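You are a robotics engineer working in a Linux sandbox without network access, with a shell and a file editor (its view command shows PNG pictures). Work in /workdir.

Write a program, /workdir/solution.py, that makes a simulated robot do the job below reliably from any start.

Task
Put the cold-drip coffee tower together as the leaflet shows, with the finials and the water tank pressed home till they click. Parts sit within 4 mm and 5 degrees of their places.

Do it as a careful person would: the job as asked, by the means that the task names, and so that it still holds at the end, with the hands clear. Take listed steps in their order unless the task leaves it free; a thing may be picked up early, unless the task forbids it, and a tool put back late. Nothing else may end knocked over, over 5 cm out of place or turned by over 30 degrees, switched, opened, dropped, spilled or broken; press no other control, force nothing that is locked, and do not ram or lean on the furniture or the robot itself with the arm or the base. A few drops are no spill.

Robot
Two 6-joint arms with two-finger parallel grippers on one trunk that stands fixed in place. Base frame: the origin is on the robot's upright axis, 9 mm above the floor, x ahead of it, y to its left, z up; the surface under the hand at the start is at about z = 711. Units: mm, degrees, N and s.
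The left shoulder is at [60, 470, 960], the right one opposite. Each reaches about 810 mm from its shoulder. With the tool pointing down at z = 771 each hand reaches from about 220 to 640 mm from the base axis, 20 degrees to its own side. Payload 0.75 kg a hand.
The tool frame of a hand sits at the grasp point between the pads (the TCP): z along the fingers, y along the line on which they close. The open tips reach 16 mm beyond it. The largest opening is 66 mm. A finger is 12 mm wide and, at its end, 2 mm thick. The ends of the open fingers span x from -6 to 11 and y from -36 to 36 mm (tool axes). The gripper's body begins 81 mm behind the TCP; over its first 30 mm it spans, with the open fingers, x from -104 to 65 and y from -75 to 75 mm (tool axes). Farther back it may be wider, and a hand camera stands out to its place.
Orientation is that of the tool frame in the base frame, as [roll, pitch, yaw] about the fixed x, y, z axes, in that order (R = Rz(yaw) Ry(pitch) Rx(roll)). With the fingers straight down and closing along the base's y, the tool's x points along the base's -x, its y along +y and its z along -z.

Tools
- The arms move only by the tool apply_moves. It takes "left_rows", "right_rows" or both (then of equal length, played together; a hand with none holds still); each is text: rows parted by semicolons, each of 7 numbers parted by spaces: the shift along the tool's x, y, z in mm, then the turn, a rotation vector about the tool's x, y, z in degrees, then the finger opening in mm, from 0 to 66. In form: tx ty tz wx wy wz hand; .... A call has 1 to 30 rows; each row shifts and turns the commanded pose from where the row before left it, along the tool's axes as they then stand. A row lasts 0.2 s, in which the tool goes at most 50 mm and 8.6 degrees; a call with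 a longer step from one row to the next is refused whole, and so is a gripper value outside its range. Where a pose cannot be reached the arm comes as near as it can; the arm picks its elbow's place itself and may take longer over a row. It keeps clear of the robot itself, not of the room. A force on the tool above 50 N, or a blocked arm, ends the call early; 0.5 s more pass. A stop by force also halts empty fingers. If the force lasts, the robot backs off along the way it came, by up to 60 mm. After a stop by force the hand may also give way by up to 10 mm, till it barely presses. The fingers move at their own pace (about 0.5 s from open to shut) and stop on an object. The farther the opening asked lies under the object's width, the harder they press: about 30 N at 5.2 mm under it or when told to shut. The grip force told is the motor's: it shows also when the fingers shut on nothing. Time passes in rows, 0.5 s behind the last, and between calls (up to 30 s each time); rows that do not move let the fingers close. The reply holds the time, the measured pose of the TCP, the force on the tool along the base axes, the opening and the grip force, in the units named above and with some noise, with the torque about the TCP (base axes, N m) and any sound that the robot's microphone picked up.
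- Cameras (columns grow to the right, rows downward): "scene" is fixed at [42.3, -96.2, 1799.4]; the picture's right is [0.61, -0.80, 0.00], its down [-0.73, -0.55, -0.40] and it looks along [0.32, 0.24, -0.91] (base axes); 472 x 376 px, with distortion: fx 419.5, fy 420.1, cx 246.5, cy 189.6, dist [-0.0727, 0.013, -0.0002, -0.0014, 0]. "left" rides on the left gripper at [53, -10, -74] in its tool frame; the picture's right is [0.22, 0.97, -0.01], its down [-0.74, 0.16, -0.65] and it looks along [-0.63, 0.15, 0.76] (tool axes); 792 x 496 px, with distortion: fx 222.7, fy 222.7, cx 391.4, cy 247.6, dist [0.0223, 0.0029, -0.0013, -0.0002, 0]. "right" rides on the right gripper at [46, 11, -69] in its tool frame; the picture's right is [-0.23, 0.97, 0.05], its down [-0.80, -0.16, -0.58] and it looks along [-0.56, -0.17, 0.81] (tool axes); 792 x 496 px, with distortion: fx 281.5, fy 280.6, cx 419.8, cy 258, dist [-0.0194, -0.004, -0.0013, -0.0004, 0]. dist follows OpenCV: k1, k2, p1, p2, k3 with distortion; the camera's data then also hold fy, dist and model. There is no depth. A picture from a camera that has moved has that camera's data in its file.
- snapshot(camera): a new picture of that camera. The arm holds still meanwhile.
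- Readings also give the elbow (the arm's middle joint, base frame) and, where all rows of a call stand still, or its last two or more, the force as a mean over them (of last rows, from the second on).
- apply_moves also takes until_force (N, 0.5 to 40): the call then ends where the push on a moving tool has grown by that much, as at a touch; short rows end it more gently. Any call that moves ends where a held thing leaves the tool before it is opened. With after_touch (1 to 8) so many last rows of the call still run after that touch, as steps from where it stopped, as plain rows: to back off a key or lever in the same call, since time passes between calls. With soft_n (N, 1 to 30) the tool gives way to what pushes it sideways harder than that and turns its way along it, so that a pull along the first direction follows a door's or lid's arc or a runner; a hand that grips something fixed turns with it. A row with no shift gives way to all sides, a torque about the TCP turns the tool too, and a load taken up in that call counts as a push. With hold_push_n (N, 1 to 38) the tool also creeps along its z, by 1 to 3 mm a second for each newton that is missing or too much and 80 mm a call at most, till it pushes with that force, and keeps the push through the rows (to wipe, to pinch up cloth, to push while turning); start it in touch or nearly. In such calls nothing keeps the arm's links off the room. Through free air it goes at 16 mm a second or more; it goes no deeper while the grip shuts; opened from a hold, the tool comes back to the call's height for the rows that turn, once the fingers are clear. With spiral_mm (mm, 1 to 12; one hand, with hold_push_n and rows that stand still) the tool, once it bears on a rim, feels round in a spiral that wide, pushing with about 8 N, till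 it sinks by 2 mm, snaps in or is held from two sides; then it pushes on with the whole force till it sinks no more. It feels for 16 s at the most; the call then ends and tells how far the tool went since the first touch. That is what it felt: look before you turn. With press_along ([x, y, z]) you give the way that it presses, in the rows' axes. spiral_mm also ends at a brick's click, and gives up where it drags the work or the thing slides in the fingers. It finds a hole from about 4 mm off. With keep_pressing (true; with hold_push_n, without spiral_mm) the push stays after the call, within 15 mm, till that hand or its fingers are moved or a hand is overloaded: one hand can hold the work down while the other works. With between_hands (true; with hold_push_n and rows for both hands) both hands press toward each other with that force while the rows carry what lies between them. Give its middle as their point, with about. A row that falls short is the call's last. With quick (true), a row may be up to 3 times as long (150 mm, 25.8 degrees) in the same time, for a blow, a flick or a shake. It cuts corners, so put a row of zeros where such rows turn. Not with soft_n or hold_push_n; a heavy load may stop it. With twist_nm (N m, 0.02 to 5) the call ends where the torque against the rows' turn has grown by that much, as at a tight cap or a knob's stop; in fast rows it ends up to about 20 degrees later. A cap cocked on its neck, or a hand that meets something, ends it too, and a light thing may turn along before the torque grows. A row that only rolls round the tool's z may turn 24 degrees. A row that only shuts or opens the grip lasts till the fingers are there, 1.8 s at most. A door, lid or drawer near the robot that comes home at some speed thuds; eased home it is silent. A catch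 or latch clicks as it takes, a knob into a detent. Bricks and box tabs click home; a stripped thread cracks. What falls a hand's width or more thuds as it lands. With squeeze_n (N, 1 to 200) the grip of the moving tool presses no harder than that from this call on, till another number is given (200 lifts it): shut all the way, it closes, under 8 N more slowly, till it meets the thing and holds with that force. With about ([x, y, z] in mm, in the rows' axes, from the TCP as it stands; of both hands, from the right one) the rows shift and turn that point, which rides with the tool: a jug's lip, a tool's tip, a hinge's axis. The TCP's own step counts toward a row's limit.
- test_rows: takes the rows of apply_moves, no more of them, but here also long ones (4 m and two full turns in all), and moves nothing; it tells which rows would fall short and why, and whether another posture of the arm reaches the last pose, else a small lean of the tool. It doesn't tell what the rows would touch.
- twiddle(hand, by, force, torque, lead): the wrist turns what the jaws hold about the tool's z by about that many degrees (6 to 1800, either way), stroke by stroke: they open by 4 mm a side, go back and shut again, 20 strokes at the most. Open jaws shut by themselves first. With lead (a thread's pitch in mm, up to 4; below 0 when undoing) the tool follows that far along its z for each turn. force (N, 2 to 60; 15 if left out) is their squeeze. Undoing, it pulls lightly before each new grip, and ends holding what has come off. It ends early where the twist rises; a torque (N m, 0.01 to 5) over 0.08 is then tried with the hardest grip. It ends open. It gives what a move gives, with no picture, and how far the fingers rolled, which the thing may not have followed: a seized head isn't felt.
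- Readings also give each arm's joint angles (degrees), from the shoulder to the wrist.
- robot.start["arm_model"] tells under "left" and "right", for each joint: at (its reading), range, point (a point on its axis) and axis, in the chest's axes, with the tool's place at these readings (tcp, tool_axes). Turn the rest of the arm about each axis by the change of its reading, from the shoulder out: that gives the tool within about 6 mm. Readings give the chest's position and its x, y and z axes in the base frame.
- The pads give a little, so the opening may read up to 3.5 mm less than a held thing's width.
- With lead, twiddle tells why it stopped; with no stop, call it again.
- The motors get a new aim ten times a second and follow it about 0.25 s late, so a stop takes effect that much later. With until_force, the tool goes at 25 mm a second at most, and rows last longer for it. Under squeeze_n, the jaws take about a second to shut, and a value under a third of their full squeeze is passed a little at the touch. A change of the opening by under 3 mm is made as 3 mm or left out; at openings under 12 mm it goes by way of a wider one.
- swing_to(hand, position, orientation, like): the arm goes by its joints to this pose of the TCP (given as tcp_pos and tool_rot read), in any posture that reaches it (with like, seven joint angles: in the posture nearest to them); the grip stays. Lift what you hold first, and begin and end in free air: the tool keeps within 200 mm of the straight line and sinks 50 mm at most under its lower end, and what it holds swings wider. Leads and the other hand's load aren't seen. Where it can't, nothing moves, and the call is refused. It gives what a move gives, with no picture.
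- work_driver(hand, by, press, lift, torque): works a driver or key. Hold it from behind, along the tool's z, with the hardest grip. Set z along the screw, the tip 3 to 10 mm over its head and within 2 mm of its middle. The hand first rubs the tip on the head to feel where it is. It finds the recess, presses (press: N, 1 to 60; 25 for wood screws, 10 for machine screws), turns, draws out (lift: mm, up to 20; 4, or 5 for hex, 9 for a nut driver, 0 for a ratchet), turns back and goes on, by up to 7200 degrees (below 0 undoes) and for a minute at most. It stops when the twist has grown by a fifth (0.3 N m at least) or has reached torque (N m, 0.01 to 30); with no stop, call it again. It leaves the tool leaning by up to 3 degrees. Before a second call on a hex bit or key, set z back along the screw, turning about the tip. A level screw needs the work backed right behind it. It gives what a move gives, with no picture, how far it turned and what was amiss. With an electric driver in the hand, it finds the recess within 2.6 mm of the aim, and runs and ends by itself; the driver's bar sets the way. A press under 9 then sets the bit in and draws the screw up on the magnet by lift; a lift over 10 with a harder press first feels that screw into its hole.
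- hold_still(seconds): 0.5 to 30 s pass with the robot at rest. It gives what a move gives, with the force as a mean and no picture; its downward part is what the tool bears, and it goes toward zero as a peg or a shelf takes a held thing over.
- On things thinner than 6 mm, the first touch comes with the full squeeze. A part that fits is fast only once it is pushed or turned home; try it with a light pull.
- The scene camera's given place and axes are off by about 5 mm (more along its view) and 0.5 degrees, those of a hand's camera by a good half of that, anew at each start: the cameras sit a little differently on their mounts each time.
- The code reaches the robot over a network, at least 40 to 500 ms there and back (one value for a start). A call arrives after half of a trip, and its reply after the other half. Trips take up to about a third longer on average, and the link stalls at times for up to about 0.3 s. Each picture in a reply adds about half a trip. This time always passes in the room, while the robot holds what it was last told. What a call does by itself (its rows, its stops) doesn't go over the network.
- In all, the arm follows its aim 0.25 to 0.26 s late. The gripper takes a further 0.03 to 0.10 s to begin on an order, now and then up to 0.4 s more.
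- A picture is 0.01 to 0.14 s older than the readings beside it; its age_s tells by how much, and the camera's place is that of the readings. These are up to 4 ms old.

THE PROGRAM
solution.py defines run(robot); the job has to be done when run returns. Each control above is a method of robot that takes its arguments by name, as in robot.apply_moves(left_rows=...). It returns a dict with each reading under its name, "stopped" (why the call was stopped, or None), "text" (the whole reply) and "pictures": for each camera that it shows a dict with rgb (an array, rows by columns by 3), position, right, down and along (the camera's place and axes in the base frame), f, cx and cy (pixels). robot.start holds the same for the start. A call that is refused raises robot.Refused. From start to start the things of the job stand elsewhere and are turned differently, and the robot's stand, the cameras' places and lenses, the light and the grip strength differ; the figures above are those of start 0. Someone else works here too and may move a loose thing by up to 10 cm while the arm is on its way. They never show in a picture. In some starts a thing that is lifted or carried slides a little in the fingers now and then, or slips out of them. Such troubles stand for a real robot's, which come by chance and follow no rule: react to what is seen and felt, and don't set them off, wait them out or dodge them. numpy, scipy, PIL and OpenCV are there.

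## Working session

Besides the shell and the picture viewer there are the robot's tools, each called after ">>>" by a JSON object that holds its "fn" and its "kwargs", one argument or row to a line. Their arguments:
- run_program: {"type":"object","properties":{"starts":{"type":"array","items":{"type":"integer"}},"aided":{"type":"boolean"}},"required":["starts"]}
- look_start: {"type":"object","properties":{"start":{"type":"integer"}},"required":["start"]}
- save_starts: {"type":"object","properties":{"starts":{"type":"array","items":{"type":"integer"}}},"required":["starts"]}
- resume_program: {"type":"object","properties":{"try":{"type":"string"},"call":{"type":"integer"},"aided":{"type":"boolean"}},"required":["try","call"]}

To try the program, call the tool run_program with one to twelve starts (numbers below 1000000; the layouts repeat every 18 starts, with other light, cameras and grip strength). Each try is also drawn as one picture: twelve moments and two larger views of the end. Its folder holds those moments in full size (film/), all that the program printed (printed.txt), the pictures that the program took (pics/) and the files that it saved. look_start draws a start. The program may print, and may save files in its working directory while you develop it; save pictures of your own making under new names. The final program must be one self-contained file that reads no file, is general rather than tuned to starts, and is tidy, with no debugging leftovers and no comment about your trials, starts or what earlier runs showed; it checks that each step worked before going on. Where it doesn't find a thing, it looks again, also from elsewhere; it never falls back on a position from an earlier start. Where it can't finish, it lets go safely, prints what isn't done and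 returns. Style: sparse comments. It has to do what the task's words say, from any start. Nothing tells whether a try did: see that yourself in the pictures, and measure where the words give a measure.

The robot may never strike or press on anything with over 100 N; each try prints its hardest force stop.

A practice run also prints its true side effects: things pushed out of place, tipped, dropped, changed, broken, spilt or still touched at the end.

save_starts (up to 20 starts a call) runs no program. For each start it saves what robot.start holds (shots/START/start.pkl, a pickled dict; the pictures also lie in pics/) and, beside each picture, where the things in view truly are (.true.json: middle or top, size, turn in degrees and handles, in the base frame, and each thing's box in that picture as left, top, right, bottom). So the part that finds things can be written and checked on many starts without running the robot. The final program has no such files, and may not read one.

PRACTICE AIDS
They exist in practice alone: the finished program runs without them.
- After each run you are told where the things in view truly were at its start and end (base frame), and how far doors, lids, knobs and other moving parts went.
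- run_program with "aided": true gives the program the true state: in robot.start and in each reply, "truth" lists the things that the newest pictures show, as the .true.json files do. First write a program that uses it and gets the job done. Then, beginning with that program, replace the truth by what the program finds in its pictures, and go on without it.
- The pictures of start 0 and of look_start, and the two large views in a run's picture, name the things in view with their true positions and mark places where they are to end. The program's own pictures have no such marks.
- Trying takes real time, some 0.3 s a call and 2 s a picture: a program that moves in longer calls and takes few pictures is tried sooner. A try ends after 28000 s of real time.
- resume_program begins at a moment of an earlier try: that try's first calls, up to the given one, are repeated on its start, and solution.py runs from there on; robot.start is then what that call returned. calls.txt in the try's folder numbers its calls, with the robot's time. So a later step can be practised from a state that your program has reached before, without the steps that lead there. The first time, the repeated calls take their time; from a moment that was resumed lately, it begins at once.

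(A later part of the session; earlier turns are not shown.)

```bash
cd /workdir/src; cat a_geom.py b_shapes.py c_view.py
```

```text
import contextlib
import copy
import heapq
import itertools
from collections import Counter, namedtuple

import cv2
import numpy as np
from scipy.linalg import block_diag
from scipy.ndimage import gaussian_filter, maximum_filter
from scipy.spatial import ConvexHull, Delaunay, cKDTree
from scipy.spatial.transform import Rotation

HANDS = ("left", "right")
SHOULDER = {"left": np.array([60.0, 470.0, 960.0]), "right": np.array([60.0, -470.0, 960.0])}
UPPER_ARM, ELBOW_BEND, FOREARM, HAND_LENGTH = 305.94, np.arctan2(60, 300), 300.0, 199.7
UP = np.array([0.0, 0.0, 1.0])
DEG = np.pi / 180
WIDEST = 66.0
STIFFNESS = np.array([250, 250, 250, 120, 120, 120])
LINK_WEIGHTS = np.array([0.0079, 0.0086, 0.0028])
STILL = np.radians([0.02, 0.05, 0.05, 0.08, 0.04, 0.1])


# ---------------------------------------------------------------- geometry

def frame(rot=None, pos=(0, 0, 0)):
    out = np.eye(4)
    if rot is not None:
        out[:3, :3] = rot
    out[:3, 3] = pos
    return out


def inverse(pose):
    return frame(pose[:3, :3].T, -pose[:3, :3].T @ pose[:3, 3])


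def apply(pose, points):
    return np.asarray(points, float) @ pose[:3, :3].T + pose[:3, 3]


def unapply(pose, points):
    return (points - pose[:3, 3]) @ pose[:3, :3]


def turn(vector):
    return cv2.Rodrigues(np.asarray(vector, float))[0]


def turn_of(rot):
    return Rotation.from_matrix(rot).as_rotvec()


def rot_x(angle):
    return turn([angle, 0, 0])


def rot_y(angle):
    return turn([0, angle, 0])


def rot_z(angle):
    return turn([0, 0, angle])


def arccos(value):
    return np.arccos(max(-1.0, min(1.0, value)))


def norm(v):
    return np.sqrt(np.einsum("...i,...i", v, v))


def unit(v):
    return v / (norm(v)[..., None] + 1e-12)


def shifted(pose, by):
    return frame(pose[:3, :3], pose[:3, 3] + by)


def nudged(pose, step):
    return frame(turn(step[3:]) @ pose[:3, :3], pose[:3, 3] + step[:3])


def gap(a, b):
    return np.r_[b[:3, 3] - a[:3, 3], turn_of(b[:3, :3] @ a[:3, :3].T)]


def lever(arm):
    """Maps a small motion about one point to the same motion about that point plus arm."""
    out = np.eye(6)
    out[:3, 3:] = np.cross(arm, np.eye(3))
    return out


def between(a, b, share):
    return nudged(a, gap(a, b) * share)


def tool_rot(heading, tilt, roll=0.0):
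    return rot_z(heading) @ rot_y(np.pi - tilt) @ rot_z(roll)


def bearing(v):
    return np.arctan2(v[1], v[0])


def wrap(angle, period=2 * np.pi):
    return (angle + period / 2) % period - period / 2


def chain(side, q):
    """Tool pose, and a point and the axis of each joint."""
    waist = rot_z(q[0])
    elbow = SHOULDER[side] + waist @ rot_y(q[1] + ELBOW_BEND)[:, 2] * UPPER_ARM
    fore = waist @ rot_y(q[1] + q[2]) @ rot_z(q[3])
    wrist = elbow + fore[:, 2] * FOREARM
    rot = fore @ rot_y(q[4]) @ rot_z(q[5])
    points = np.array([SHOULDER[side], SHOULDER[side], elbow, wrist, wrist, wrist])
    axes = np.array([UP, waist[:, 1], waist[:, 1], fore[:, 2], fore[:, 1], rot[:, 2]])
    return frame(rot, wrist + rot[:, 2] * HAND_LENGTH), points, axes


def jacobian(side, q):
    pose, points, axes = chain(side, q)
    return np.vstack([np.cross(axes, pose[:3, 3] - points).T, axes.T])


def joints(side, pose, near=np.zeros(6)):
    """Joint angles for a tool pose, with the wrist flipped whichever way is nearer."""
    wrist = pose[:3, 3] - pose[:3, 2] * HAND_LENGTH - SHOULDER[side]
    span, lean = norm(wrist), np.arctan2(np.hypot(*wrist[:2]), wrist[2])
    upper = lean - arccos((UPPER_ARM ** 2 + span ** 2 - FOREARM ** 2) / (2 * UPPER_ARM * span))
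    fore = lean + arccos((FOREARM ** 2 + span ** 2 - UPPER_ARM ** 2) / (2 * FOREARM * span))
    m = (rot_z(bearing(wrist)) @ rot_y(fore)).T @ pose[:3, :3]
    q = np.array([bearing(wrist), upper - ELBOW_BEND, fore - upper + ELBOW_BEND,
                  np.arctan2(m[1, 2], m[0, 2]), arccos(m[2, 2]), np.arctan2(m[2, 1], -m[2, 0])])
    flipped = np.r_[q[:3], wrap(q[3] + np.pi), -q[4], wrap(q[5] + np.pi)]
    return min(q, flipped, key=lambda option: np.abs(option - near) @ [0, 0, 0, 3, 2, 1])


# ---------------------------------------------------------------- shapes, at the kit's nominal size

POST_CIRCLE = 62.0
CORNERS = POST_CIRCLE * np.array([[np.cos(a), np.sin(a), 0] for a in np.radians([90, 210, 330])])
SKETCH_POINTS = 48


def circle(radius, z, centre=(0, 0, 0), step=1.5):
    a = np.linspace(0, 2 * np.pi, int(np.clip(2 * np.pi * radius / step, 8, 200)), endpoint=False)
    out = np.c_[np.cos(a), np.sin(a), 0 * a]
    return centre + out * radius + z * UP, out[:, [1, 0, 2]] * [-1, 1, 0]


def segment(a, b, step=2.0):
    a, b = np.asarray(a, float), np.asarray(b, float)
    n = max(1, int(norm(b - a) / step))
    return a + np.outer((np.arange(n) + 0.5) / n, b - a), np.tile(unit(b - a), (n, 1))


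def joined(curves):
    return (np.vstack([c[0] for c in curves]), np.vstack([c[1] for c in curves]),
            np.concatenate([np.full(len(c[0]), i) for i, c in enumerate(curves)]))


def thinned(array, count):
    return array[((np.arange(count) + 0.5) * len(array) / count).astype(int)]


class Turned:
    """A solid of revolution. Its profile runs (radius, z, shows as an edge) from the foot to the top."""

    def __init__(self, profile, clear=False, lined=False, holes=None):
        self.profile = np.array(profile, float)
        self.clear, self.rough = clear, 0.3 if clear else 0.15
        self.radius, self.height = self.profile[:, :2].max(0)
        self.middle, self.extent = UP * self.height / 2, np.hypot(self.radius, self.height / 2)
        self.curves = [circle(r, z) for r, z, shows in self.profile if shows]
        self.curves += [circle(*holes, corner) for corner in CORNERS if holes]
        sides = list(zip(self.profile[:-1, :2], self.profile[1:, :2]))
        self.walls = [(p, q) for p, q in sides if q[1] - p[1] > 1.5]
        self.linings = [(q, p) for p, q in sides if lined and p[1] - q[1] > 1.5]
        rings = np.vstack([np.linspace(p, q, int(norm(q - p) / 7) + 1, endpoint=False) for p, q in sides])
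        self.cloud = np.vstack([circle(r, z, step=6)[0] for r, z in rings if r > 0])
        self.stands = self.profile[self.profile[:, 1] == 0, 0].max() > self.height / 9
        self.sketches, self.half = None, self.height

    def section(self, low, high):
        """The same solid, sketched only between two heights."""
        part = copy.copy(self)
        part.sketches, part.middle, part.half = None, UP * (low + high) / 2, (high - low) / 2
        part.cloud = self.cloud[np.abs(self.cloud[:, 2] - part.middle[2]) <= part.half]
        return part

    def edges(self, eye):
        curves = list(self.curves)
        for (r0, z0), (r1, z1) in self.walls + self.linings:
            cosine = (r0 + (r1 - r0) * (eye[2] - z0) / (z1 - z0)) / (np.hypot(*eye[:2]) + 1e-6)
            for sign in (-1, 1):
                if abs(cosine) < 0.97:
                    out = rot_z(bearing(eye) + sign * np.arccos(cosine))[:, 0]
                    curves.append(segment(out * r0 + z0 * UP, out * r1 + z1 * UP, 1.5))
                else:
                    curves.append((np.zeros((0, 3)),) * 2)
        return joined(curves)

    def sketch(self, rots, places, eye, every):
        """A few visible edge points and tangents for each of many poses."""
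        if self.sketches is None:
            self.sketches = np.array([self.seen_from(self.middle + 350 * rot_y(a)[:, 2])
                                      for a in np.radians(np.arange(4, 184, 8))])
        axis = rots[:, :, 2]
        toward = unit(eye - places - axis * self.height / 2)
        cosine = (toward * axis).sum(1)
        front = unit(toward - axis * cosine[:, None])
        chosen = self.sketches[:, :, ::every][(np.arccos(cosine) / (8 * DEG)).astype(int)]
        return (chosen @ np.stack([front, np.cross(axis, front), axis], 1)[:, None]).transpose(1, 0, 2, 3)

    def rests(self):
        """Ways to rest on the table, upright first: (lean, height of the middle, turn after which it looks alike)."""
        outline = np.vstack([self.profile[:, :2] * [sign, 1] for sign in (1, -1)]) - [0, self.height / 2]
        hull, out = ConvexHull(outline), [(0, self.height / 2, 0)]
        reversible = np.array_equal(self.profile[::-1, 0], self.profile[:, 0])
        for ends, (nr, nz, offset) in zip(outline[hull.simplices], hull.equations):
            a, b = sorted(ends @ [nz, -nr])
            if nr > -1e-6 and -0.99 < nz < 1.5 - reversible and b - a > 10 and a < 4 and b > -4:
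                out.append((arccos(-nz), -offset, 2 * np.pi * (nr > 0.1)))
        return out

    def depth(self, lean):
        """How far the solid reaches below the middle of its foot."""
        return (self.profile[:, :2] @ [np.sin(lean), -np.cos(lean)]).max()

    def seen_from(self, eye):
        points, tangents, _ = self.edges(eye)
        hidden = (self.hides(points, eye) & (not self.linings)) + 2 * (np.abs(points[:, 2] - self.middle[2]) > self.half)
        keep = thinned(np.flatnonzero(hidden == hidden.min()), SKETCH_POINTS)
        return points[keep], tangents[keep]

    def hides(self, points, eye):
        (r0, z0), (dr, dz) = self.profile[:-1, :2].T, np.diff(self.profile[:, :2], axis=0).T
        d = unit(eye - points)
        pz, vz = points[:, 2:], d[:, 2:] + 1e-9
        aa, ab, bb = ((u[:, :2] * v[:, :2]).sum(1)[:, None] for u, v in ((d, d), (d, points), (points, points)))
        flat = dz == 0
        t = (z0[flat] - pz) / vz
        along = (np.sqrt(np.abs(aa * t * t + 2 * ab * t + bb)) - r0[flat]) / dr[flat]
        hit = ((t > 1.5) & (along > 0) & (along < 1)).any(1)
        r0, z0, dr, dz = r0[~flat], z0[~flat], dr[~flat], dz[~flat]
        m, n = dr / dz * vz, r0 - 0.03 * np.sign(dz) + dr / dz * (pz - z0)
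        a, b, c = aa - m * m + 1e-12, ab - m * n, bb - n * n
        disc = b * b - a * c
        for sign in (-1, 1):
            t = (sign * np.sqrt(np.abs(disc)) - b) / a
            along = (pz + t * vz - z0) / dz
            hit |= ((disc > 0) & (t > 0.8) & (along > 0) & (along < 1)).any(1)
        return hit

    def distance(self, points):
        """Roughly how far points lie outside the solid, its hollows filled."""
        r, z = norm(points[:, :2]), points[:, 2]
        return np.min([np.maximum(r - np.interp(z, (p[1], q[1]), (p[0], q[0])), np.maximum(p[1] - z, z - q[1]))
                       for p, q in self.walls], 0)


class Slab:
    """A convex polygon with a thickness, its corners rounded, with holes given as (radius, centre)."""

    clear, stands = False, True

    def __init__(self, corners, height, rounding=0.0, bore=0.0, holes=(), rough=0.15):
        self.corners = np.pad(np.array(corners, float)[:, :2], ((0, 0), (0, 1)))
        self.height, self.rounding, self.bore, self.rough = height, rounding, bore, rough
        self.radius = norm(self.corners).max() + rounding
        self.middle, self.extent = UP * height / 2, np.hypot(self.radius, height / 2)
        self.sides = np.roll(self.corners, -1, 0) - self.corners
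        self.outward = unit(np.cross(self.sides, UP))
        top = self.rim(height) + [circle(r, height, centre) for r, centre in holes]
        self.curves = top + self.rim(0) + [segment(c, c + height * UP) for c in self.corners if not rounding]
        self.top = [thinned(a, SKETCH_POINTS) for a in joined(top)[:2]]
        span = np.arange(-self.radius, self.radius, max(8, self.radius / 16))
        face = np.array([(x, y, height) for x in span for y in span])
        self.cloud = np.vstack([joined(self.curves)[0][::3], face[self.outside(face) < 0]])

    def rim(self, z):
        curves = [circle(self.bore, z)] if self.bore else []
        for corner, side, before, out in zip(self.corners, self.sides, np.roll(self.sides, 1, 0), self.outward):
            start = corner + out * self.rounding + z * UP
            curves.append(segment(start, start + side))
            if self.rounding:
                points, tangents = circle(self.rounding, z, corner)
                keep = ((points - corner) @ side < 0) & ((points - corner) @ before > 0)
                curves.append((points[keep], tangents[keep]))
        return curves

    def edges(self, eye):
        return joined(self.curves)

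    def sketch(self, rots, places, eye, every):
        return [a[::every] @ rots.transpose(0, 2, 1) for a in self.top]

    def rests(self):
        return [(0, self.height / 2, 2 * np.pi / 3 if len(self.corners) == 3 else np.pi)]

    def depth(self, lean):
        return 0.0

    def outside(self, points):
        p = (points[..., None, :] - self.corners)[..., :2]
        along = np.clip((p * self.sides[:, :2]).sum(-1) / (self.sides ** 2).sum(1), 0, 1)
        d = norm(p - along[..., None] * self.sides[:, :2]).min(-1)
        d = np.where((p * self.outward[:, :2]).sum(-1).max(-1) < 0, -d, d) - self.rounding
        return np.maximum(d, self.bore - norm(points[..., :2])) if self.bore else d

    def hides(self, points, eye):
        d = unit(eye - points)
        t = (np.linspace(0, self.height, 4) - points[:, 2:]) / (d[:, 2:] + 1e-9)
        return ((t > 1.5) & (self.outside(points[:, None] + t[..., None] * d[:, None]) < 0)).any(1)

    def distance(self, points):
        return np.maximum(self.outside(points), np.abs(points[:, 2] - self.height / 2) - self.height / 2)


def board(length, width, height):
    return Slab(np.array([(1, 1), (-1, 1), (-1, -1), (1, -1)]) * [length / 2, width / 2], height, rough=0.6)


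def shelf(bore):
    return Slab(CORNERS, 10, 15, bore, [(4.6, corner) for corner in CORNERS])


SHAPES = {
    "base": Turned([(0, 0, 0), (82, 0, 1), (82, 22, 1), (34.4, 22, 0), (34.4, 25, 1), (31.5, 25, 1), (31.5, 22, 0),
                    (0, 22, 0)], holes=(5.9, 22)),
    "coaster": Turned([(0, 0, 0), (30, 0, 1), (30, 12, 1), (0, 12, 0)]),
    "beaker": Turned([(0, 0, 0), (28, 0, 0), *((28, ring + edge, 1) for ring in (22.7, 37.7, 52.7) for edge in (-0.7, 0.7)),
                      (28, 74, 1), (25.5, 74, 1), (25.5, 5, 1), (0, 5, 0)], clear=True),
    "long post": Turned([(0, 0, 0), (5.2, 0, 1), (5.2, 15.3, 0), (10, 15.3, 1), (10, 120.3, 1), (4, 120.3, 1),
                         (4, 149.5, 0), (1.5, 153, 1), (0, 153, 0)]),
    "filter shelf": shelf(21.5),
    "cup": Turned([(0, 0, 0), (20.3, 0, 1), (20.3, 18, 0), (27, 18, 1), (27, 66, 1), (24, 66, 1), (24, 21.5, 0),
                   (0, 21.5, 0)], clear=True),
    "sieve": Turned([(0, 0, 0), (22.4, 0, 1), (22.4, 2, 1), (3, 2, 0), (3, 31.5, 0), (6.5, 31.5, 1), (6.5, 41.5, 1),
                     (5, 43.5, 1), (0, 43.5, 0)]),
    "spreader": Turned([(0, 0, 0), (30, 0, 1), (30, 16.8, 1), (27.5, 16.8, 1), (27.5, 9, 0), (0, 9, 0)]),
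    "short post": Turned([(0, 0, 0), (4.5, 0, 1), (10, 0, 1), (10, 87.5, 1), (4, 87.5, 1), (4, 106.5, 0), (1.5, 110, 1), (0, 110, 0)]),
    "valve shelf": shelf(12.3),
    "finial": Turned([(0, 0, 0), (4.7, 0, 1), (9, 0, 1), (9, 15, 0), (7.2, 17.7, 1), (0, 17.7, 0)]),
    "valve": Turned([(0, 0, 0), (2, 0, 1), (4, 7, 0), (4, 16, 0), (11.3, 17, 1), (11.3, 26, 0), (16.8, 26, 1),
                     (16.8, 35.6, 1), (16.8, 41.5, 1), (16.8, 48, 1), (9.6, 48, 1), (9, 34, 0), (0, 34, 0)]),
    "tank": Turned([(0, 0, 0), (8.5, 0, 1), (8.5, 14, 0), (14.5, 14, 0), (28.5, 28, 0), (28.5, 87, 0), (26, 87, 1),
                    (26, 28, 1), (6.5, 14, 1), (6.5, 0.1, 0), (0, 0.1, 0)], clear=True, lined=True),
    "lid": Turned([(0, 0, 0), (24, 0, 0), (24, 5, 0), (30, 5, 1), (30, 10, 1), (4.7, 10, 0), (4.7, 16, 0), (8, 16, 1),
                   (8, 25.3, 1), (5.8, 28, 1), (0, 28, 0)]),
}
FIXTURES = {"long rack": (151.5, 40.3, 23.5), "short rack": (151.5, 40, 9), "stand": (130.5, 46, 32), "leaflet": (300, 420, 2)}
PEG = Turned([(0, 0, 0), (4, 0, 1), (4, 20, 1), (0, 20, 0)])


class Convex:
    def __init__(self, corners):
        self.corners = np.array(corners, float)
        self.planes = np.unique(ConvexHull(self.corners).equations.round(3), axis=0)
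        self.middle = (self.corners.min(0) + self.corners.max(0)) / 2
        self.extent = norm(self.corners - self.middle).max()
        self.cloud = np.vstack([self.corners] + [segment(a, b, 20)[0] for a, b in itertools.combinations(self.corners, 2)])

    def distance(self, points):
        return (points @ self.planes[:, :3].T + self.planes[:, 3]).max(-1)

    def depth(self, eye, rays, margin):
        rate = rays @ self.planes[:, :3].T + 1e-9
        t = (margin - self.planes[:, :3] @ eye - self.planes[:, 3]) / rate
        enter = np.where(rate < 0, t, 0).max(-1).clip(0)
        return np.where(enter < np.where(rate > 0, t, np.inf).min(-1), enter, 1e4)


def block(x, y, z):
    return Convex(list(itertools.product(x, y, z)))


# The finger on the tool's +y side, with the grip shut.
FINGER = [Convex([(4, 0.5, 17), (-5, -0.3, 15), (4, 2, 17), (-5, 2, 15), (15, 6, -38), (15, 24, -37),
                  (-30, 7, -53), (-24, 24, -37), (-30, 26, -53)]),
          Convex([(x, y, z) for y in (7, 27) for x, z in
                  ((15, -39), (22, -47), (23, -53), (18, -59), (-28, -59), (-30, -53))]),
          block((-23, 15), (8, 27), (-58, -90))]
PALM = [block((-28, 28), (-77, 77), (-111, -80)), block((20, 68), (-32, 32), (-102, -68)),
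        Convex([(x, y, z) for y in (-25, 25) for x, z in ((-20, -81), (-80, -83), (-128, -104), (-128, -152), (-20, -152))]),
        block((-42, 38), (-40, 40), (-228, -108))]
LINK = block((-28, 28), (-35, 35), (-30, 325))
# The plate that carries the arms juts out over the table, and the robot keeps its hands a margin away from it.
PLATE_EDGE, PLATE_MARGIN = 170, 14
PLATE = block((-300, PLATE_EDGE), (-600, 600), (768, 833))


def hand_solids(tool, opening):
    jaws = [tool @ frame(np.diag([1, sign, 1]), [0, sign * opening / 2, 0]) for sign in (1, -1)]
    return [(solid, jaw) for jaw in jaws for solid in FINGER] + [(solid, tool) for solid in PALM]


def link_solids(side, q):
    _, points, _ = chain(side, q)
    return [(LINK, frame(rot_z(q[0]) @ rot_y(q[1] + bend), start)) for start, bend in
            ((points[1], ELBOW_BEND), (points[2], q[2]))]


# ---------------------------------------------------------------- pictures

TONES = np.array([[0.58, 0.58, 0.58], [1.0, -1.0, 0], [0.58, 0.58, -1.16]], np.float32)


def camera_pose(picture):
    u, _, v = np.linalg.svd(np.array([picture["right"], picture["down"], picture["along"]]).T)
    return frame(u @ v, picture["position"])


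def sample(image, uv, method=cv2.INTER_LINEAR):
    flat = uv.reshape(-1, 2).astype(np.float32)
    flat = np.vstack([flat, np.zeros((-len(flat) % 1024 or 1024, 2), np.float32)]).reshape(-1, 1024, 2)
    out = cv2.remap(image, flat, None, method, borderMode=cv2.BORDER_REPLICATE).reshape(-1, *image.shape[2:])
    return out[:uv.size // 2].reshape(uv.shape[:-1] + image.shape[2:])


class View:
    """One picture from a hand camera, its lens and its edges."""

    def __init__(self, side, picture, postures):
        self.side, self.postures = side, postures
        self.pose = camera_pose(picture)
        self.slack = np.zeros(6)
        self.rgb = np.ascontiguousarray(picture["rgb"], np.uint8)
        self.size = np.array(self.rgb.shape[1::-1])
        self.focal = np.array([picture["f"], picture.get("fy", picture["f"])])
        self.centre = np.array([picture["cx"], picture["cy"]])
        self.dist = np.array(picture.get("dist", np.zeros(5)), float)
        self.lens = np.r_[self.focal, self.centre, self.dist, 1.3 * norm(self.size / 2 / self.focal) ** 2].tolist()
        self.robot_depth = None
        self.claimed = np.zeros(self.rgb.shape[:2], np.uint8)
        self.noise, thin = self.thin_edges()
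        self.fields = {0: thin}

    @property
    def eye(self):
        return self.pose[:3, 3]

    def project(self, points):
        back = inverse(self.pose).astype(points.dtype)
        x, y, z = back[:3, :3] @ points.reshape(-1, 3).T + back[:3, 3:]
        z = np.maximum(z, 1e-3)
        x, y = (x / z).clip(-2.6, 2.6), (y / z).clip(-1.8, 1.8)
        fx, fy, cx, cy, k1, k2, p1, p2, k3, rim = self.lens
        r2 = x * x + y * y
        limited = np.minimum(r2, rim)
        k = 1 + limited * (k1 + limited * (k2 + limited * k3)) + 2 * (p1 * y + p2 * x)
        return np.stack([(x * k + p2 * r2) * fx + cx, (y * k + p1 * r2) * fy + cy], -1).reshape(*points.shape[:-1], 2)

    def rays(self, step):
        grid = np.dstack(np.meshgrid(*(np.arange(0.0, n + step, step) for n in self.size)))
        flat = cv2.undistortPoints(((grid - self.centre) / self.focal).reshape(-1, 1, 2), np.eye(3), self.dist)
        return unit(np.dstack([flat.reshape(grid.shape), np.ones(grid.shape[:2])])) @ self.pose[:3, :3].T

    def shows(self, points, uv):
        return norm(points - self.eye.astype(points.dtype)) < sample(self.robot_depth, uv / 4, cv2.INTER_NEAREST)

    def unclaimed(self, uv):
        return sample(self.claimed, uv, cv2.INTER_NEAREST) == 0

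    def busy(self):
        """At a quarter of the picture's size, where there are clear edges that nothing has claimed."""
        strong = cv2.inRange(self.fields[0], (78, 78), (178, 178)) == self.claimed
        return cv2.dilate(strong.astype(np.uint8), np.ones((5, 5), np.uint8))[::4, ::4].astype(np.float32)

    def normals(self, points, tangents, uv):
        along = unit(self.project(points + 0.2 * tangents) - uv)
        return np.stack([along[..., 1], -along[..., 0]], -1)

    def thin_edges(self):
        """The picture's grain, and its edges as (cos, sin) of twice their normal's angle."""
        image = cv2.GaussianBlur(cv2.transform(16 * np.sqrt(self.rgb + np.float32(12)), TONES), (0, 0), 0.7)
        gx, gy = (cv2.Scharr(image, -1, *d, scale=1 / 32) for d in ((1, 0), (0, 1)))
        xx, yy, xy = (cv2.transform(a * b, np.ones((1, 3))) for a, b in ((gx, gx), (gy, gy), (gx, gy)))
        lit = image[..., 0] >= np.median(image[::4, ::4, 0])
        noise = max(0.6, np.sqrt(np.percentile((xx + yy)[lit][::7], 35)))
        field = cv2.GaussianBlur(np.dstack([xx - yy, 2 * xy]), (0, 0), 0.6) / np.float32(noise ** 2)
        power, angle = cv2.cartToPolar(field[..., 0], field[..., 1])
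        grid = np.dstack(np.meshgrid(*(np.arange(n, dtype=np.float32) for n in self.size)))
        step = np.dstack([np.cos(angle / 2), np.sin(angle / 2)])
        ridge = (power >= sample(power, grid + step)) & (power >= sample(power, grid - step))
        return noise, (128.5 + 127 * field * (ridge / (power + 12))[..., None]).astype(np.uint8)

    def support(self, uv, normals, blur):
        """From -1 to 1: how well edges within about blur pixels agree with these normals."""
        if blur not in self.fields:
            field = cv2.GaussianBlur(self.fields[0] - np.float32(128), (0, 0), blur) * (2.5 * blur)
            size = cv2.magnitude(field[..., 0], field[..., 1]) / 127
            self.fields[blur] = (128.5 + field / np.maximum(1, size)[..., None]).astype(np.uint8)
        field = (sample(self.fields[blur], uv) - np.float32(128)) / 127
        nx, ny = normals[..., 0], normals[..., 1]
        return field[..., 0] * (nx * nx - ny * ny) + field[..., 1] * 2 * nx * ny

    def crossings(self, uv, normals, reach, keep=4):
        """Offsets and strengths of the edges that cross each normal."""
        offsets = np.arange(-reach - 1.25, reach + 1.3, 0.5)
        tangents = normals[:, ::-1] * [1, -1]
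        at = (uv[:, None, None] + offsets[:, None, None] * normals[:, None, None]
              + np.array([-1.8, -0.6, 0.6, 1.8])[:, None] * tangents[:, None, None])
        strip = sample(cv2.GaussianBlur(self.rgb.astype(np.float32), (0, 0), 0.6), at) @ TONES.T
        profile = strip.mean(2)
        across = norm(profile[:, 3:] - profile[:, :-3]) / 1.5
        along = norm(strip[:, 2:-3, 3] - strip[:, 2:-3, 0]) / 3.6
        gain = 8 / np.sqrt(profile[:, 2:-3, 0] / 1.74 + 12) / self.noise
        a, b, c = across[:, :-2], across[:, 1:-1], across[:, 2:]
        strength = b * gain
        strength *= (b > a) & (b >= c) & (strength > 1.6) & (along * gain < 0.35 * strength + 0.7)
        place = offsets[2:-3] + 0.25 + 0.25 * (a - c) / np.minimum(a - 2 * b + c, -1e-6) * (strength > 0)
        best = np.argsort(-np.minimum(strength, 6) / (2 + np.abs(place)), axis=1)[:, :keep]
        return np.take_along_axis(place, best, 1), np.take_along_axis(strength, best, 1)
```

```bash
cd /workdir/src; cat d_arm.py e_world.py
```

```text
# ---------------------------------------------------------------- arms

class Arm:
    """Drives one soft arm in joint angles, leading each joint by the lag that its friction causes."""

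    def __init__(self, robot, side):
        self.robot, self.side = robot, side
        self.signs = np.array([-1, 1, 1, -1, 1, -1]) if side == "left" else np.ones(6)
        self.heard = ""
        self.read(robot.start)
        self.aim = self.q.copy()
        self.opening = min(self.width, WIDEST)
        self.mount = inverse(self.pose) @ camera_pose(robot.start["pictures"][side])
        self.way = np.zeros(6)

    def read(self, reply):
        side = self.side
        self.pose = frame(Rotation.from_euler("xyz", reply[side + "_tool_rot"], degrees=True).as_matrix(),
                          reply[side + "_tcp_pos"])
        self.q = np.delete(reply[side + "_joint angles"], 2) * self.signs * DEG
        self.q = self.joints_at(self.pose)
        self.width = reply[side + "_grip_width"]
        self.force = np.array(reply.get(side + "_mean force", reply[side + "_force"]))
        self.stopped = reply.get("stopped") or side + " hand out of reach" in reply.get("text", "")
        self.listen(reply)

    def listen(self, reply):
        self.heard += "".join(line for line in reply.get("text", "").splitlines() if line.startswith("heard"))

    def joints_at(self, pose):
        """The joint readings are coarse; the pose refines them."""
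        weight = np.array([1, 1, 1, 60, 60, 60])
        j = jacobian(self.side, self.q) * weight[:, None]
        miss = gap(chain(self.side, self.q)[0], pose) * weight
        return self.q + np.linalg.solve(j.T @ j + 100 * np.eye(6), j.T @ miss)

    def stretch(self, q):
        """How far out the elbow, the wrist and the tool stand."""
        pose, points, _ = chain(self.side, q)
        return (np.array([points[2], points[3], pose[:3, 3]]) - points[0]) @ rot_z(q[0])[:, 0]

    def lag(self, q, way):
        """How far each joint rests from its aim after turning down (way -1) or up (way 1)."""
        out = self.stretch(q)
        load = out @ LINK_WEIGHTS
        sag = np.array([0, 0.16 + 0.185 * load, 0.36, 0, 0.02 + (out[2] - out[1]) / 900, 0])
        return (sag - way * np.array([0.09, 0.55 + 0.085 * load, 0.36, 0.07, 0.14, 0.07])) * DEG

    def line_to(self, q):
        return list(np.linspace(self.q, q, int(np.abs(q - self.q) @ [25, 25, 16, 9, 9, 8]) + 3)[1:])

    def swing(self, q):
        """Goes to a posture straight through joint space. Rows lift a stretched arm, which falls behind in a swing."""
        stretched = list(itertools.takewhile(lambda at: self.stretch(at) @ LINK_WEIGHTS > 7, self.line_to(q)))
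        if stretched and q[1] < self.q[1] - 2 * DEG:
            self.follow(stretched, keep=0.7)
            if self.stopped or np.allclose(stretched[-1], q):
                return
        way = np.where(np.abs(q - self.q) > 0.3 * DEG, np.sign(q - self.q), 0)
        aim = q - self.lag(q, way)
        pose = chain(self.side, aim)[0]
        try:
            self.read(self.robot.swing_to(
                hand=self.side, position=pose[:3, 3].tolist(),
                orientation=Rotation.from_matrix(pose[:3, :3]).as_euler("xyz", degrees=True).tolist(),
                like=np.insert(aim * self.signs / DEG, 2, 0).tolist()))
            self.way, self.aim = way, self.q - self.lag(self.q, 0) if self.stopped else aim
        except self.robot.Refused as refusal:
            log("  refused", refusal, self.q / DEG, q / DEG)
            self.follow(self.line_to(q), keep=0.7)

    def play(self, aims, **options):
        for first in range(0, len(aims), 30):
            rows = []
            for aim in aims[first:first + 30]:
                step = inverse(chain(self.side, self.aim)[0]) @ chain(self.side, aim)[0]
                rows.append(" ".join("%.4f" % v for v in (*step[:3, 3], *turn_of(step[:3, :3]) / DEG, self.opening)))
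                self.aim = aim
            self.read(self.robot.apply_moves(**{self.side + "_rows": ";".join(rows)}, **options))
            if self.stopped:
                self.aim = self.q - self.lag(self.q, 0)
                return

    def follow(self, path, keep=0.0):
        """Goes through joint angles, one row each. Each row keeps a share of the lag that the model doesn't explain."""
        here, aims = self.q, []
        unexplained = self.q - self.aim - self.lag(self.q, self.way)
        for q, ahead in zip(path, path[1:] + path[-1:]):
            self.way = np.where(np.abs(ahead - here) > STILL, np.sign(ahead - here), self.way)
            here = np.where(np.abs(q - here) > STILL, q, here)
            unexplained = unexplained * keep
            aims.append(here - self.lag(here, self.way) - unexplained)
        self.play(aims + aims[-1:])

    def step_for(self, move):
        return joints(self.side, nudged(self.pose, move), self.q) - joints(self.side, self.pose, self.q)

    def shift(self, by):
        self.follow([self.q + self.step_for(np.r_[by, 0, 0, 0])], keep=1)

    def bear_down(self, newtons, move):
        """Presses straight down that much harder, and corrects the pose by a small move."""
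        torques = -newtons * jacobian(self.side, self.q)[2] / 1000
        self.play(list(np.linspace(self.aim, self.aim + torques / STIFFNESS + self.step_for(move), 3)[[1, 2, 2]]))

    def relax(self):
        self.way = np.zeros(6)
        self.play(list(np.linspace(self.aim, self.q - self.lag(self.q, 0), 3)[1:]))

    def grip(self, opening, **options):
        self.opening = float(np.clip(opening, 0, WIDEST))
        self.play([self.aim] * 2, **options)

    def rest(self, seconds=0.5):
        self.read(self.robot.hold_still(seconds=seconds))


# ---------------------------------------------------------------- what is where

SCALE, TABLE = 0, 1
ARM_STATES = {"left": np.arange(2, 19), "right": np.arange(19, 36)}
# Joint offsets, shift and tilt of the arm's foot, shift and turn of its camera.
ARM_DOUBT = np.r_[np.radians([0.8, 0.5, 0.5, 2.5, 1.3, 2.7]), 4, 3, 1.5, [0.3 * DEG] * 2, 3, 3, 3, [0.2 * DEG] * 3]
VIEW_DOUBT = np.r_[[0.2] * 3, [0.07 * DEG] * 3]


def doubt(shift, rise, tilt, spin):
    return np.array([shift, shift, rise, tilt * DEG, tilt * DEG, spin * DEG])


class Thing:
    """A part or fixture. Its states are small motions from its anchor, which rides with the hand that holds it."""

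    def __init__(self, kind, shape, index):
        self.kind, self.shape, self.index = kind, shape, index
        self.anchor, self.lean, self.failed = np.eye(4), 0.0, []
        self.hand = self.grasp = self.seat = None
        self.built = self.clicked = self.vouched = False


class Outline:
    """The edge points that a view should show, and how they move with the world's states."""

    def __init__(self, world, view, things, spacing=4):
        world.aim(view)
        self.view = view
        poses = {thing: world.pose(thing, view.postures) for thing in world.things}
        parts = [self.trace(thing, poses[thing], world.scale, spacing) for thing in things]
        points, tangents, curve = (np.concatenate(column) for column in zip(*parts))
        owner = np.repeat(np.arange(len(things)), [len(part[0]) for part in parts])
        uv = view.project(points)
        normals = view.normals(points, tangents, uv)
        seen = np.flatnonzero(~world.hidden(points, view.eye, poses))
        # Where the edges of two things run together, neither can claim what the picture shows.
        pairs = seen[cKDTree(np.c_[uv, 8 * normals * normals[:, :1]][seen]).query_pairs(2.8, output_type="ndarray")]
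        seen = np.setdiff1d(seen, pairs[owner[pairs[:, 0]] != owner[pairs[:, 1]]])
        points, self.uv, self.normals, self.owner = points[seen], uv[seen], normals[seen], owner[seen]
        slope = (view.project(points[:, None] + 0.05 * np.eye(3)) - self.uv[:, None]).transpose(0, 2, 1) / 0.05
        wrench = np.dstack([slope, np.cross(points[:, None], slope)])
        camera = world.camera_motion(view)
        self.motion = np.zeros((len(points), 2, len(world.x) + 6))
        for i in np.unique(self.owner):
            rows, thing = self.owner == i, things[i]
            self.motion[rows, :, :-6] = wrench[rows] @ (world.thing_motion(thing, view.postures) - camera)
            self.motion[rows, :, SCALE] = (slope[rows] * (points[rows] - poses[thing][:3, 3])[:, None]).sum(2) / world.scale
            if thing.hand != view.side:
                self.motion[rows, :, -6:] = -wrench[rows] @ lever(-view.eye)
        _, group, count = np.unique(self.owner * 100 + curve[seen], return_inverse=True, return_counts=True)
        self.pixels = norm((slope * self.normals[..., None]).sum(1))
        rough = np.array([thing.shape.rough for thing in things])[self.owner]
        self.weight = 1 / ((0.4 ** 2 + (rough * self.pixels) ** 2) * (1 + count[group] / 12))

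    def trace(self, thing, pose, scale, spacing):
        points, tangents, curve = thing.shape.edges(unapply(pose, self.view.eye) / scale)
        points = apply(pose, points * scale)
        uv = self.view.project(points)
        length = np.cumsum(np.r_[0, spacing, np.minimum(norm(np.diff(uv, axis=0)), spacing)])
        keep = (np.diff(length // spacing) > 0) & self.view.shows(points, uv)
        return points[keep], tangents[keep] @ pose[:3, :3].T, curve[keep]

    def measure(self, reach):
        self.offsets, self.strengths = self.view.crossings(self.uv, self.normals, reach)
        rows = (self.motion * self.normals[..., None]).sum(1)
        self.columns = np.flatnonzero(rows[:, :-6].any(0))
        self.rows, self.motion = np.c_[rows[:, self.columns], rows[:, -6:]], None

    def match(self, step, gate):
        """Each point's distance to its likeliest edge, and how much to trust it."""
        miss = self.offsets - (self.rows @ step)[:, None]
        best = (np.minimum(self.strengths, 10) ** 0.7 * np.exp(-0.5 * (miss / gate) ** 2)).argmax(1)[:, None]
        miss, strength = (np.take_along_axis(a, best, 1)[:, 0] for a in (miss, self.strengths))
        return miss, strength ** 2 / (strength ** 2 + 9) / (1 + (1.3 * miss / gate) ** 2) ** 2


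class World:
    """One Gaussian belief over the kit's scale, the table, the arms' errors and every thing's pose."""

    def __init__(self, arms):
        self.arms, self.things, self.shunned = arms, [], []
        self.mean = np.r_[1.01, 719, np.zeros(34)]
        self.cov = np.diag(np.r_[0.05, 8, ARM_DOUBT, ARM_DOUBT] ** 2)
        self.x, self.posterior = self.mean.copy(), self.cov

    @property
    def scale(self):
        return self.x[SCALE]

    @property
    def table(self):
        return self.x[TABLE]

    def all(self, kind):
        return [thing for thing in self.things if thing.kind == kind]

    def postures(self):
        return {side: arm.q for side, arm in self.arms.items()}

    def shape(self, kind):
        return SHAPES.get(kind) or board(*np.divide(FIXTURES[kind], self.scale if kind == "leaflet" else 1))

    def add(self, kind):
        self.things.append(Thing(kind, self.shape(kind), len(self.x) + np.arange(6)))
        self.mean, self.x, self.cov = (np.pad(a, (0, 6)) for a in (self.mean, self.x, self.cov))
        return self.things[-1]

    def put(self, thing, pose, sigmas, hand=None, on=None):
        """Forgets where a thing was. It now is about at pose: in a hand, on another thing or on the table."""
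        thing.anchor, thing.hand = pose, hand
        tie = np.zeros((6, len(self.x)))
        if on:
            arm = pose[:3, 3] - self.pose(on)[:3, 3]
            tie[:, on.index], tie[:3, SCALE] = lever(arm), arm / self.scale
        elif not hand:
            tie[2, [SCALE, TABLE]] = (pose[2, 3] - self.table) / self.scale, 1
        i, shared = thing.index, tie @ self.cov
        self.x[i], self.mean[i] = 0, tie @ (self.mean - self.x)
        self.cov[i], self.cov[:, i] = shared, shared.T
        self.cov[np.ix_(i, i)] = shared @ tie.T + np.diag(sigmas ** 2)

    def carry(self, things, motion):
        for thing in things:
            thing.anchor = motion @ self.local(thing)
            self.x[thing.index] = self.mean[thing.index] = 0

    def loosen(self, index, sigmas):
        self.cov[index, index] += np.square(sigmas)

    def jolt(self, things, sigmas, about=None):
        """Allows for things having moved as one, turning about a point or else the first one's foot."""
        about = self.local(things[0])[:3, 3] if about is None else about
        motion = np.zeros((len(self.x), 6))
        for thing in things:
            motion[thing.index] = lever(self.local(thing)[:3, 3] - about) * sigmas
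        self.cov = self.cov + motion @ motion.T

    def commit(self):
        self.mean, self.cov = self.x.copy(), self.posterior

    def revert(self):
        self.x = self.mean.copy()

    def footing(self, side):
        errors = self.x[ARM_STATES[side]]
        return frame(turn([*errors[9:11], 0]), SHOULDER[side] + errors[6:9]) @ frame(None, -SHOULDER[side])

    def tool(self, side, q=None):
        q = self.arms[side].q if q is None else q
        return self.footing(side) @ chain(side, q + self.x[ARM_STATES[side][:6]])[0]

    def joints(self, side, pose, near=np.zeros(6)):
        return joints(side, inverse(self.footing(side)) @ pose, near) - self.x[ARM_STATES[side][:6]]

    def mount(self, side):
        return nudged(self.arms[side].mount, self.x[ARM_STATES[side][11:]])

    def local(self, thing):
        return nudged(thing.anchor, self.x[thing.index])

    def pose(self, thing, postures=None):
        if thing.hand:
            return self.tool(thing.hand, (postures or self.postures())[thing.hand]) @ self.local(thing)
        return self.local(thing)

    def cloud(self, thing):
        return apply(self.pose(thing), thing.shape.cloud * self.scale)

    def aim(self, view):
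        view.pose = nudged(self.tool(view.side, view.postures[view.side]) @ self.mount(view.side), view.slack)

    def tool_motion(self, side, q):
        """The tool's twist about the base origin for a unit change of each state."""
        out, i = np.zeros((6, len(self.x))), ARM_STATES[side]
        _, points, axes = chain(side, q + self.x[i[:6]])
        out[:, i[:6]] = np.vstack([np.cross(points, axes).T, axes.T])
        out[:, i[6:11]] = lever(-SHOULDER[side])[:, :5]
        return out

    def rider_motion(self, side, q, local, index):
        tool, out = self.tool(side, q), self.tool_motion(side, q)
        out[:, index] = lever(-apply(tool, local[:3, 3])) @ np.kron(np.eye(2), tool[:3, :3])
        return out

    def camera_motion(self, view):
        side = view.side
        return self.rider_motion(side, view.postures[side], self.mount(side), ARM_STATES[side][11:])

    def thing_motion(self, thing, postures):
        if thing.hand:
            return self.rider_motion(thing.hand, postures[thing.hand], self.local(thing), thing.index)
        out = np.zeros((6, len(self.x)))
        out[:, thing.index] = lever(-self.local(thing)[:3, 3])
        return out

    def hidden(self, points, eye, poses):
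        out, rays = np.zeros(len(points), bool), unit(points - eye)
        for thing, pose in poses.items():
            shape = thing.shape
            middle = apply(pose, shape.middle * self.scale) - eye
            near = ~out & ((rays @ middle).clip(0) ** 2 >= middle @ middle - (shape.extent * self.scale) ** 2)
            if near.any() and not shape.clear:
                out[near] = shape.hides(unapply(pose, points[near]) / self.scale, unapply(pose, eye) / self.scale)
        return out

    def view(self, side, picture):
        arm, postures = self.arms[side], self.postures()
        postures[side] = arm.joints_at(camera_pose(picture) @ inverse(arm.mount))
        view = View(side, picture, postures)
        self.aim(view)
        rays = view.rays(4)
        margin = 2 + np.sqrt(np.diag(self.cov)[ARM_STATES[side][11:14]].mean())
        depth = PLATE.depth(view.eye, rays, 4)
        for hand, q in postures.items():
            solids = hand_solids(self.tool(hand, q), self.arms[hand].width)
            for solid, pose in solids[:2 * len(FINGER)] if hand == side else solids + link_solids(hand, q):
                depth = np.minimum(depth, solid.depth(unapply(pose, view.eye), rays @ pose[:3, :3], margin))
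        view.robot_depth = np.pad(depth[2:-2, 2:-2], 2).astype(np.float32)
        return view

    def support(self, views, things, blur):
        """For each thing, the sum of edge support along its outline, and how many points of that are seen from near."""
        total = np.zeros((2, len(things)))
        for view in views:
            outline = Outline(self, view, things)
            near = outline.pixels > 0.6
            for row, values in zip(total, (view.support(outline.uv, outline.normals, blur) * near, near)):
                row += np.bincount(outline.owner, values, len(things))
        return total

    def search(self, views, things, cov, rng):
        """Moves the states, within their doubt, to where the things' outlines lie on edges."""
        outlines = [o for o in (Outline(self, view, things, 6) for view in views) if len(o.uv)]
        if not outlines:
            return
        root = np.linalg.cholesky(cov)
        spread = [o.motion[..., :-6] @ root for o in outlines]
        count = sum(len(s) for s in spread)
        _, size, ways = np.linalg.svd(np.vstack(spread).reshape(2 * count, -1), full_matrices=False)
        size, ways = size[:7] / np.sqrt(count) + 1e-6, ways[:7]
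        best = np.zeros((1, len(ways)))
        for blur, scatter, tries in ((5, np.inf, 3000), (3, 4, 1000), (3, 2, 600), (1.5, 1.2, 600), (1.5, 0.6, 300)):
            if blur > max(1.5, size[0]):
                continue
            step = 1.3 if len(best) == 1 else np.minimum(0.8, scatter / size)
            guesses = np.vstack([best, np.resize(best, (tries, len(ways))) + rng.normal(size=(tries, len(ways))) * step])
            score = sum(o.view.support(o.uv + np.tensordot(guesses, s @ ways.T, (1, 2)), o.normals, blur).sum(1)
                        for o, s in zip(outlines, spread)) / count - 0.003 * (guesses ** 2).sum(1)
            best = guesses[np.argsort(-score)[:20]]
        self.x = self.x + root @ (best[0] @ ways)

    def fit(self, views, things, gates=(2.5, 1.5, 1.0)):
        """Fits all states to the edges. Tells for each thing how much of its outline matched, of how many points."""
        n = len(self.x)
        prior = block_diag(np.linalg.inv(self.cov), *[np.diag(VIEW_DOUBT ** -2)] * len(views))
        for gate in gates:
            outlines = []
            for k, view in enumerate(views):
                outline = Outline(self, view, things)
                if len(outline.uv):
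                    outline.measure(2 * gate + 1)
                    outlines.append((outline, np.r_[outline.columns, n + 6 * k + np.arange(6)]))
            so_far = np.concatenate([self.x - self.mean] + [view.slack for view in views])
            step = np.zeros(len(so_far))
            for _ in range(5):
                info, pull = prior.copy(), -prior @ (so_far + step)
                matched, count = np.zeros((2, len(things)))
                for outline, i in outlines:
                    miss, trust = outline.match(step[i], gate)
                    weighted = outline.rows.T * trust * outline.weight
                    info[np.ix_(i, i)] += weighted @ outline.rows
                    pull[i] += weighted @ miss
                    matched += np.bincount(outline.owner, trust, len(things))
                    count += np.bincount(outline.owner, None, len(things))
                step += np.linalg.solve(info, pull)
            self.x = self.x + step[:n]
            for view, change in zip(views, step[n:].reshape(-1, 6)):
                view.slack = view.slack + change
                self.aim(view)
        cov = np.linalg.inv(info)[:n, :n]
        self.posterior = (cov + cov.T) / 2
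        return {thing: (m / max(c, 1), c) for thing, m, c in zip(things, matched, count)}
```

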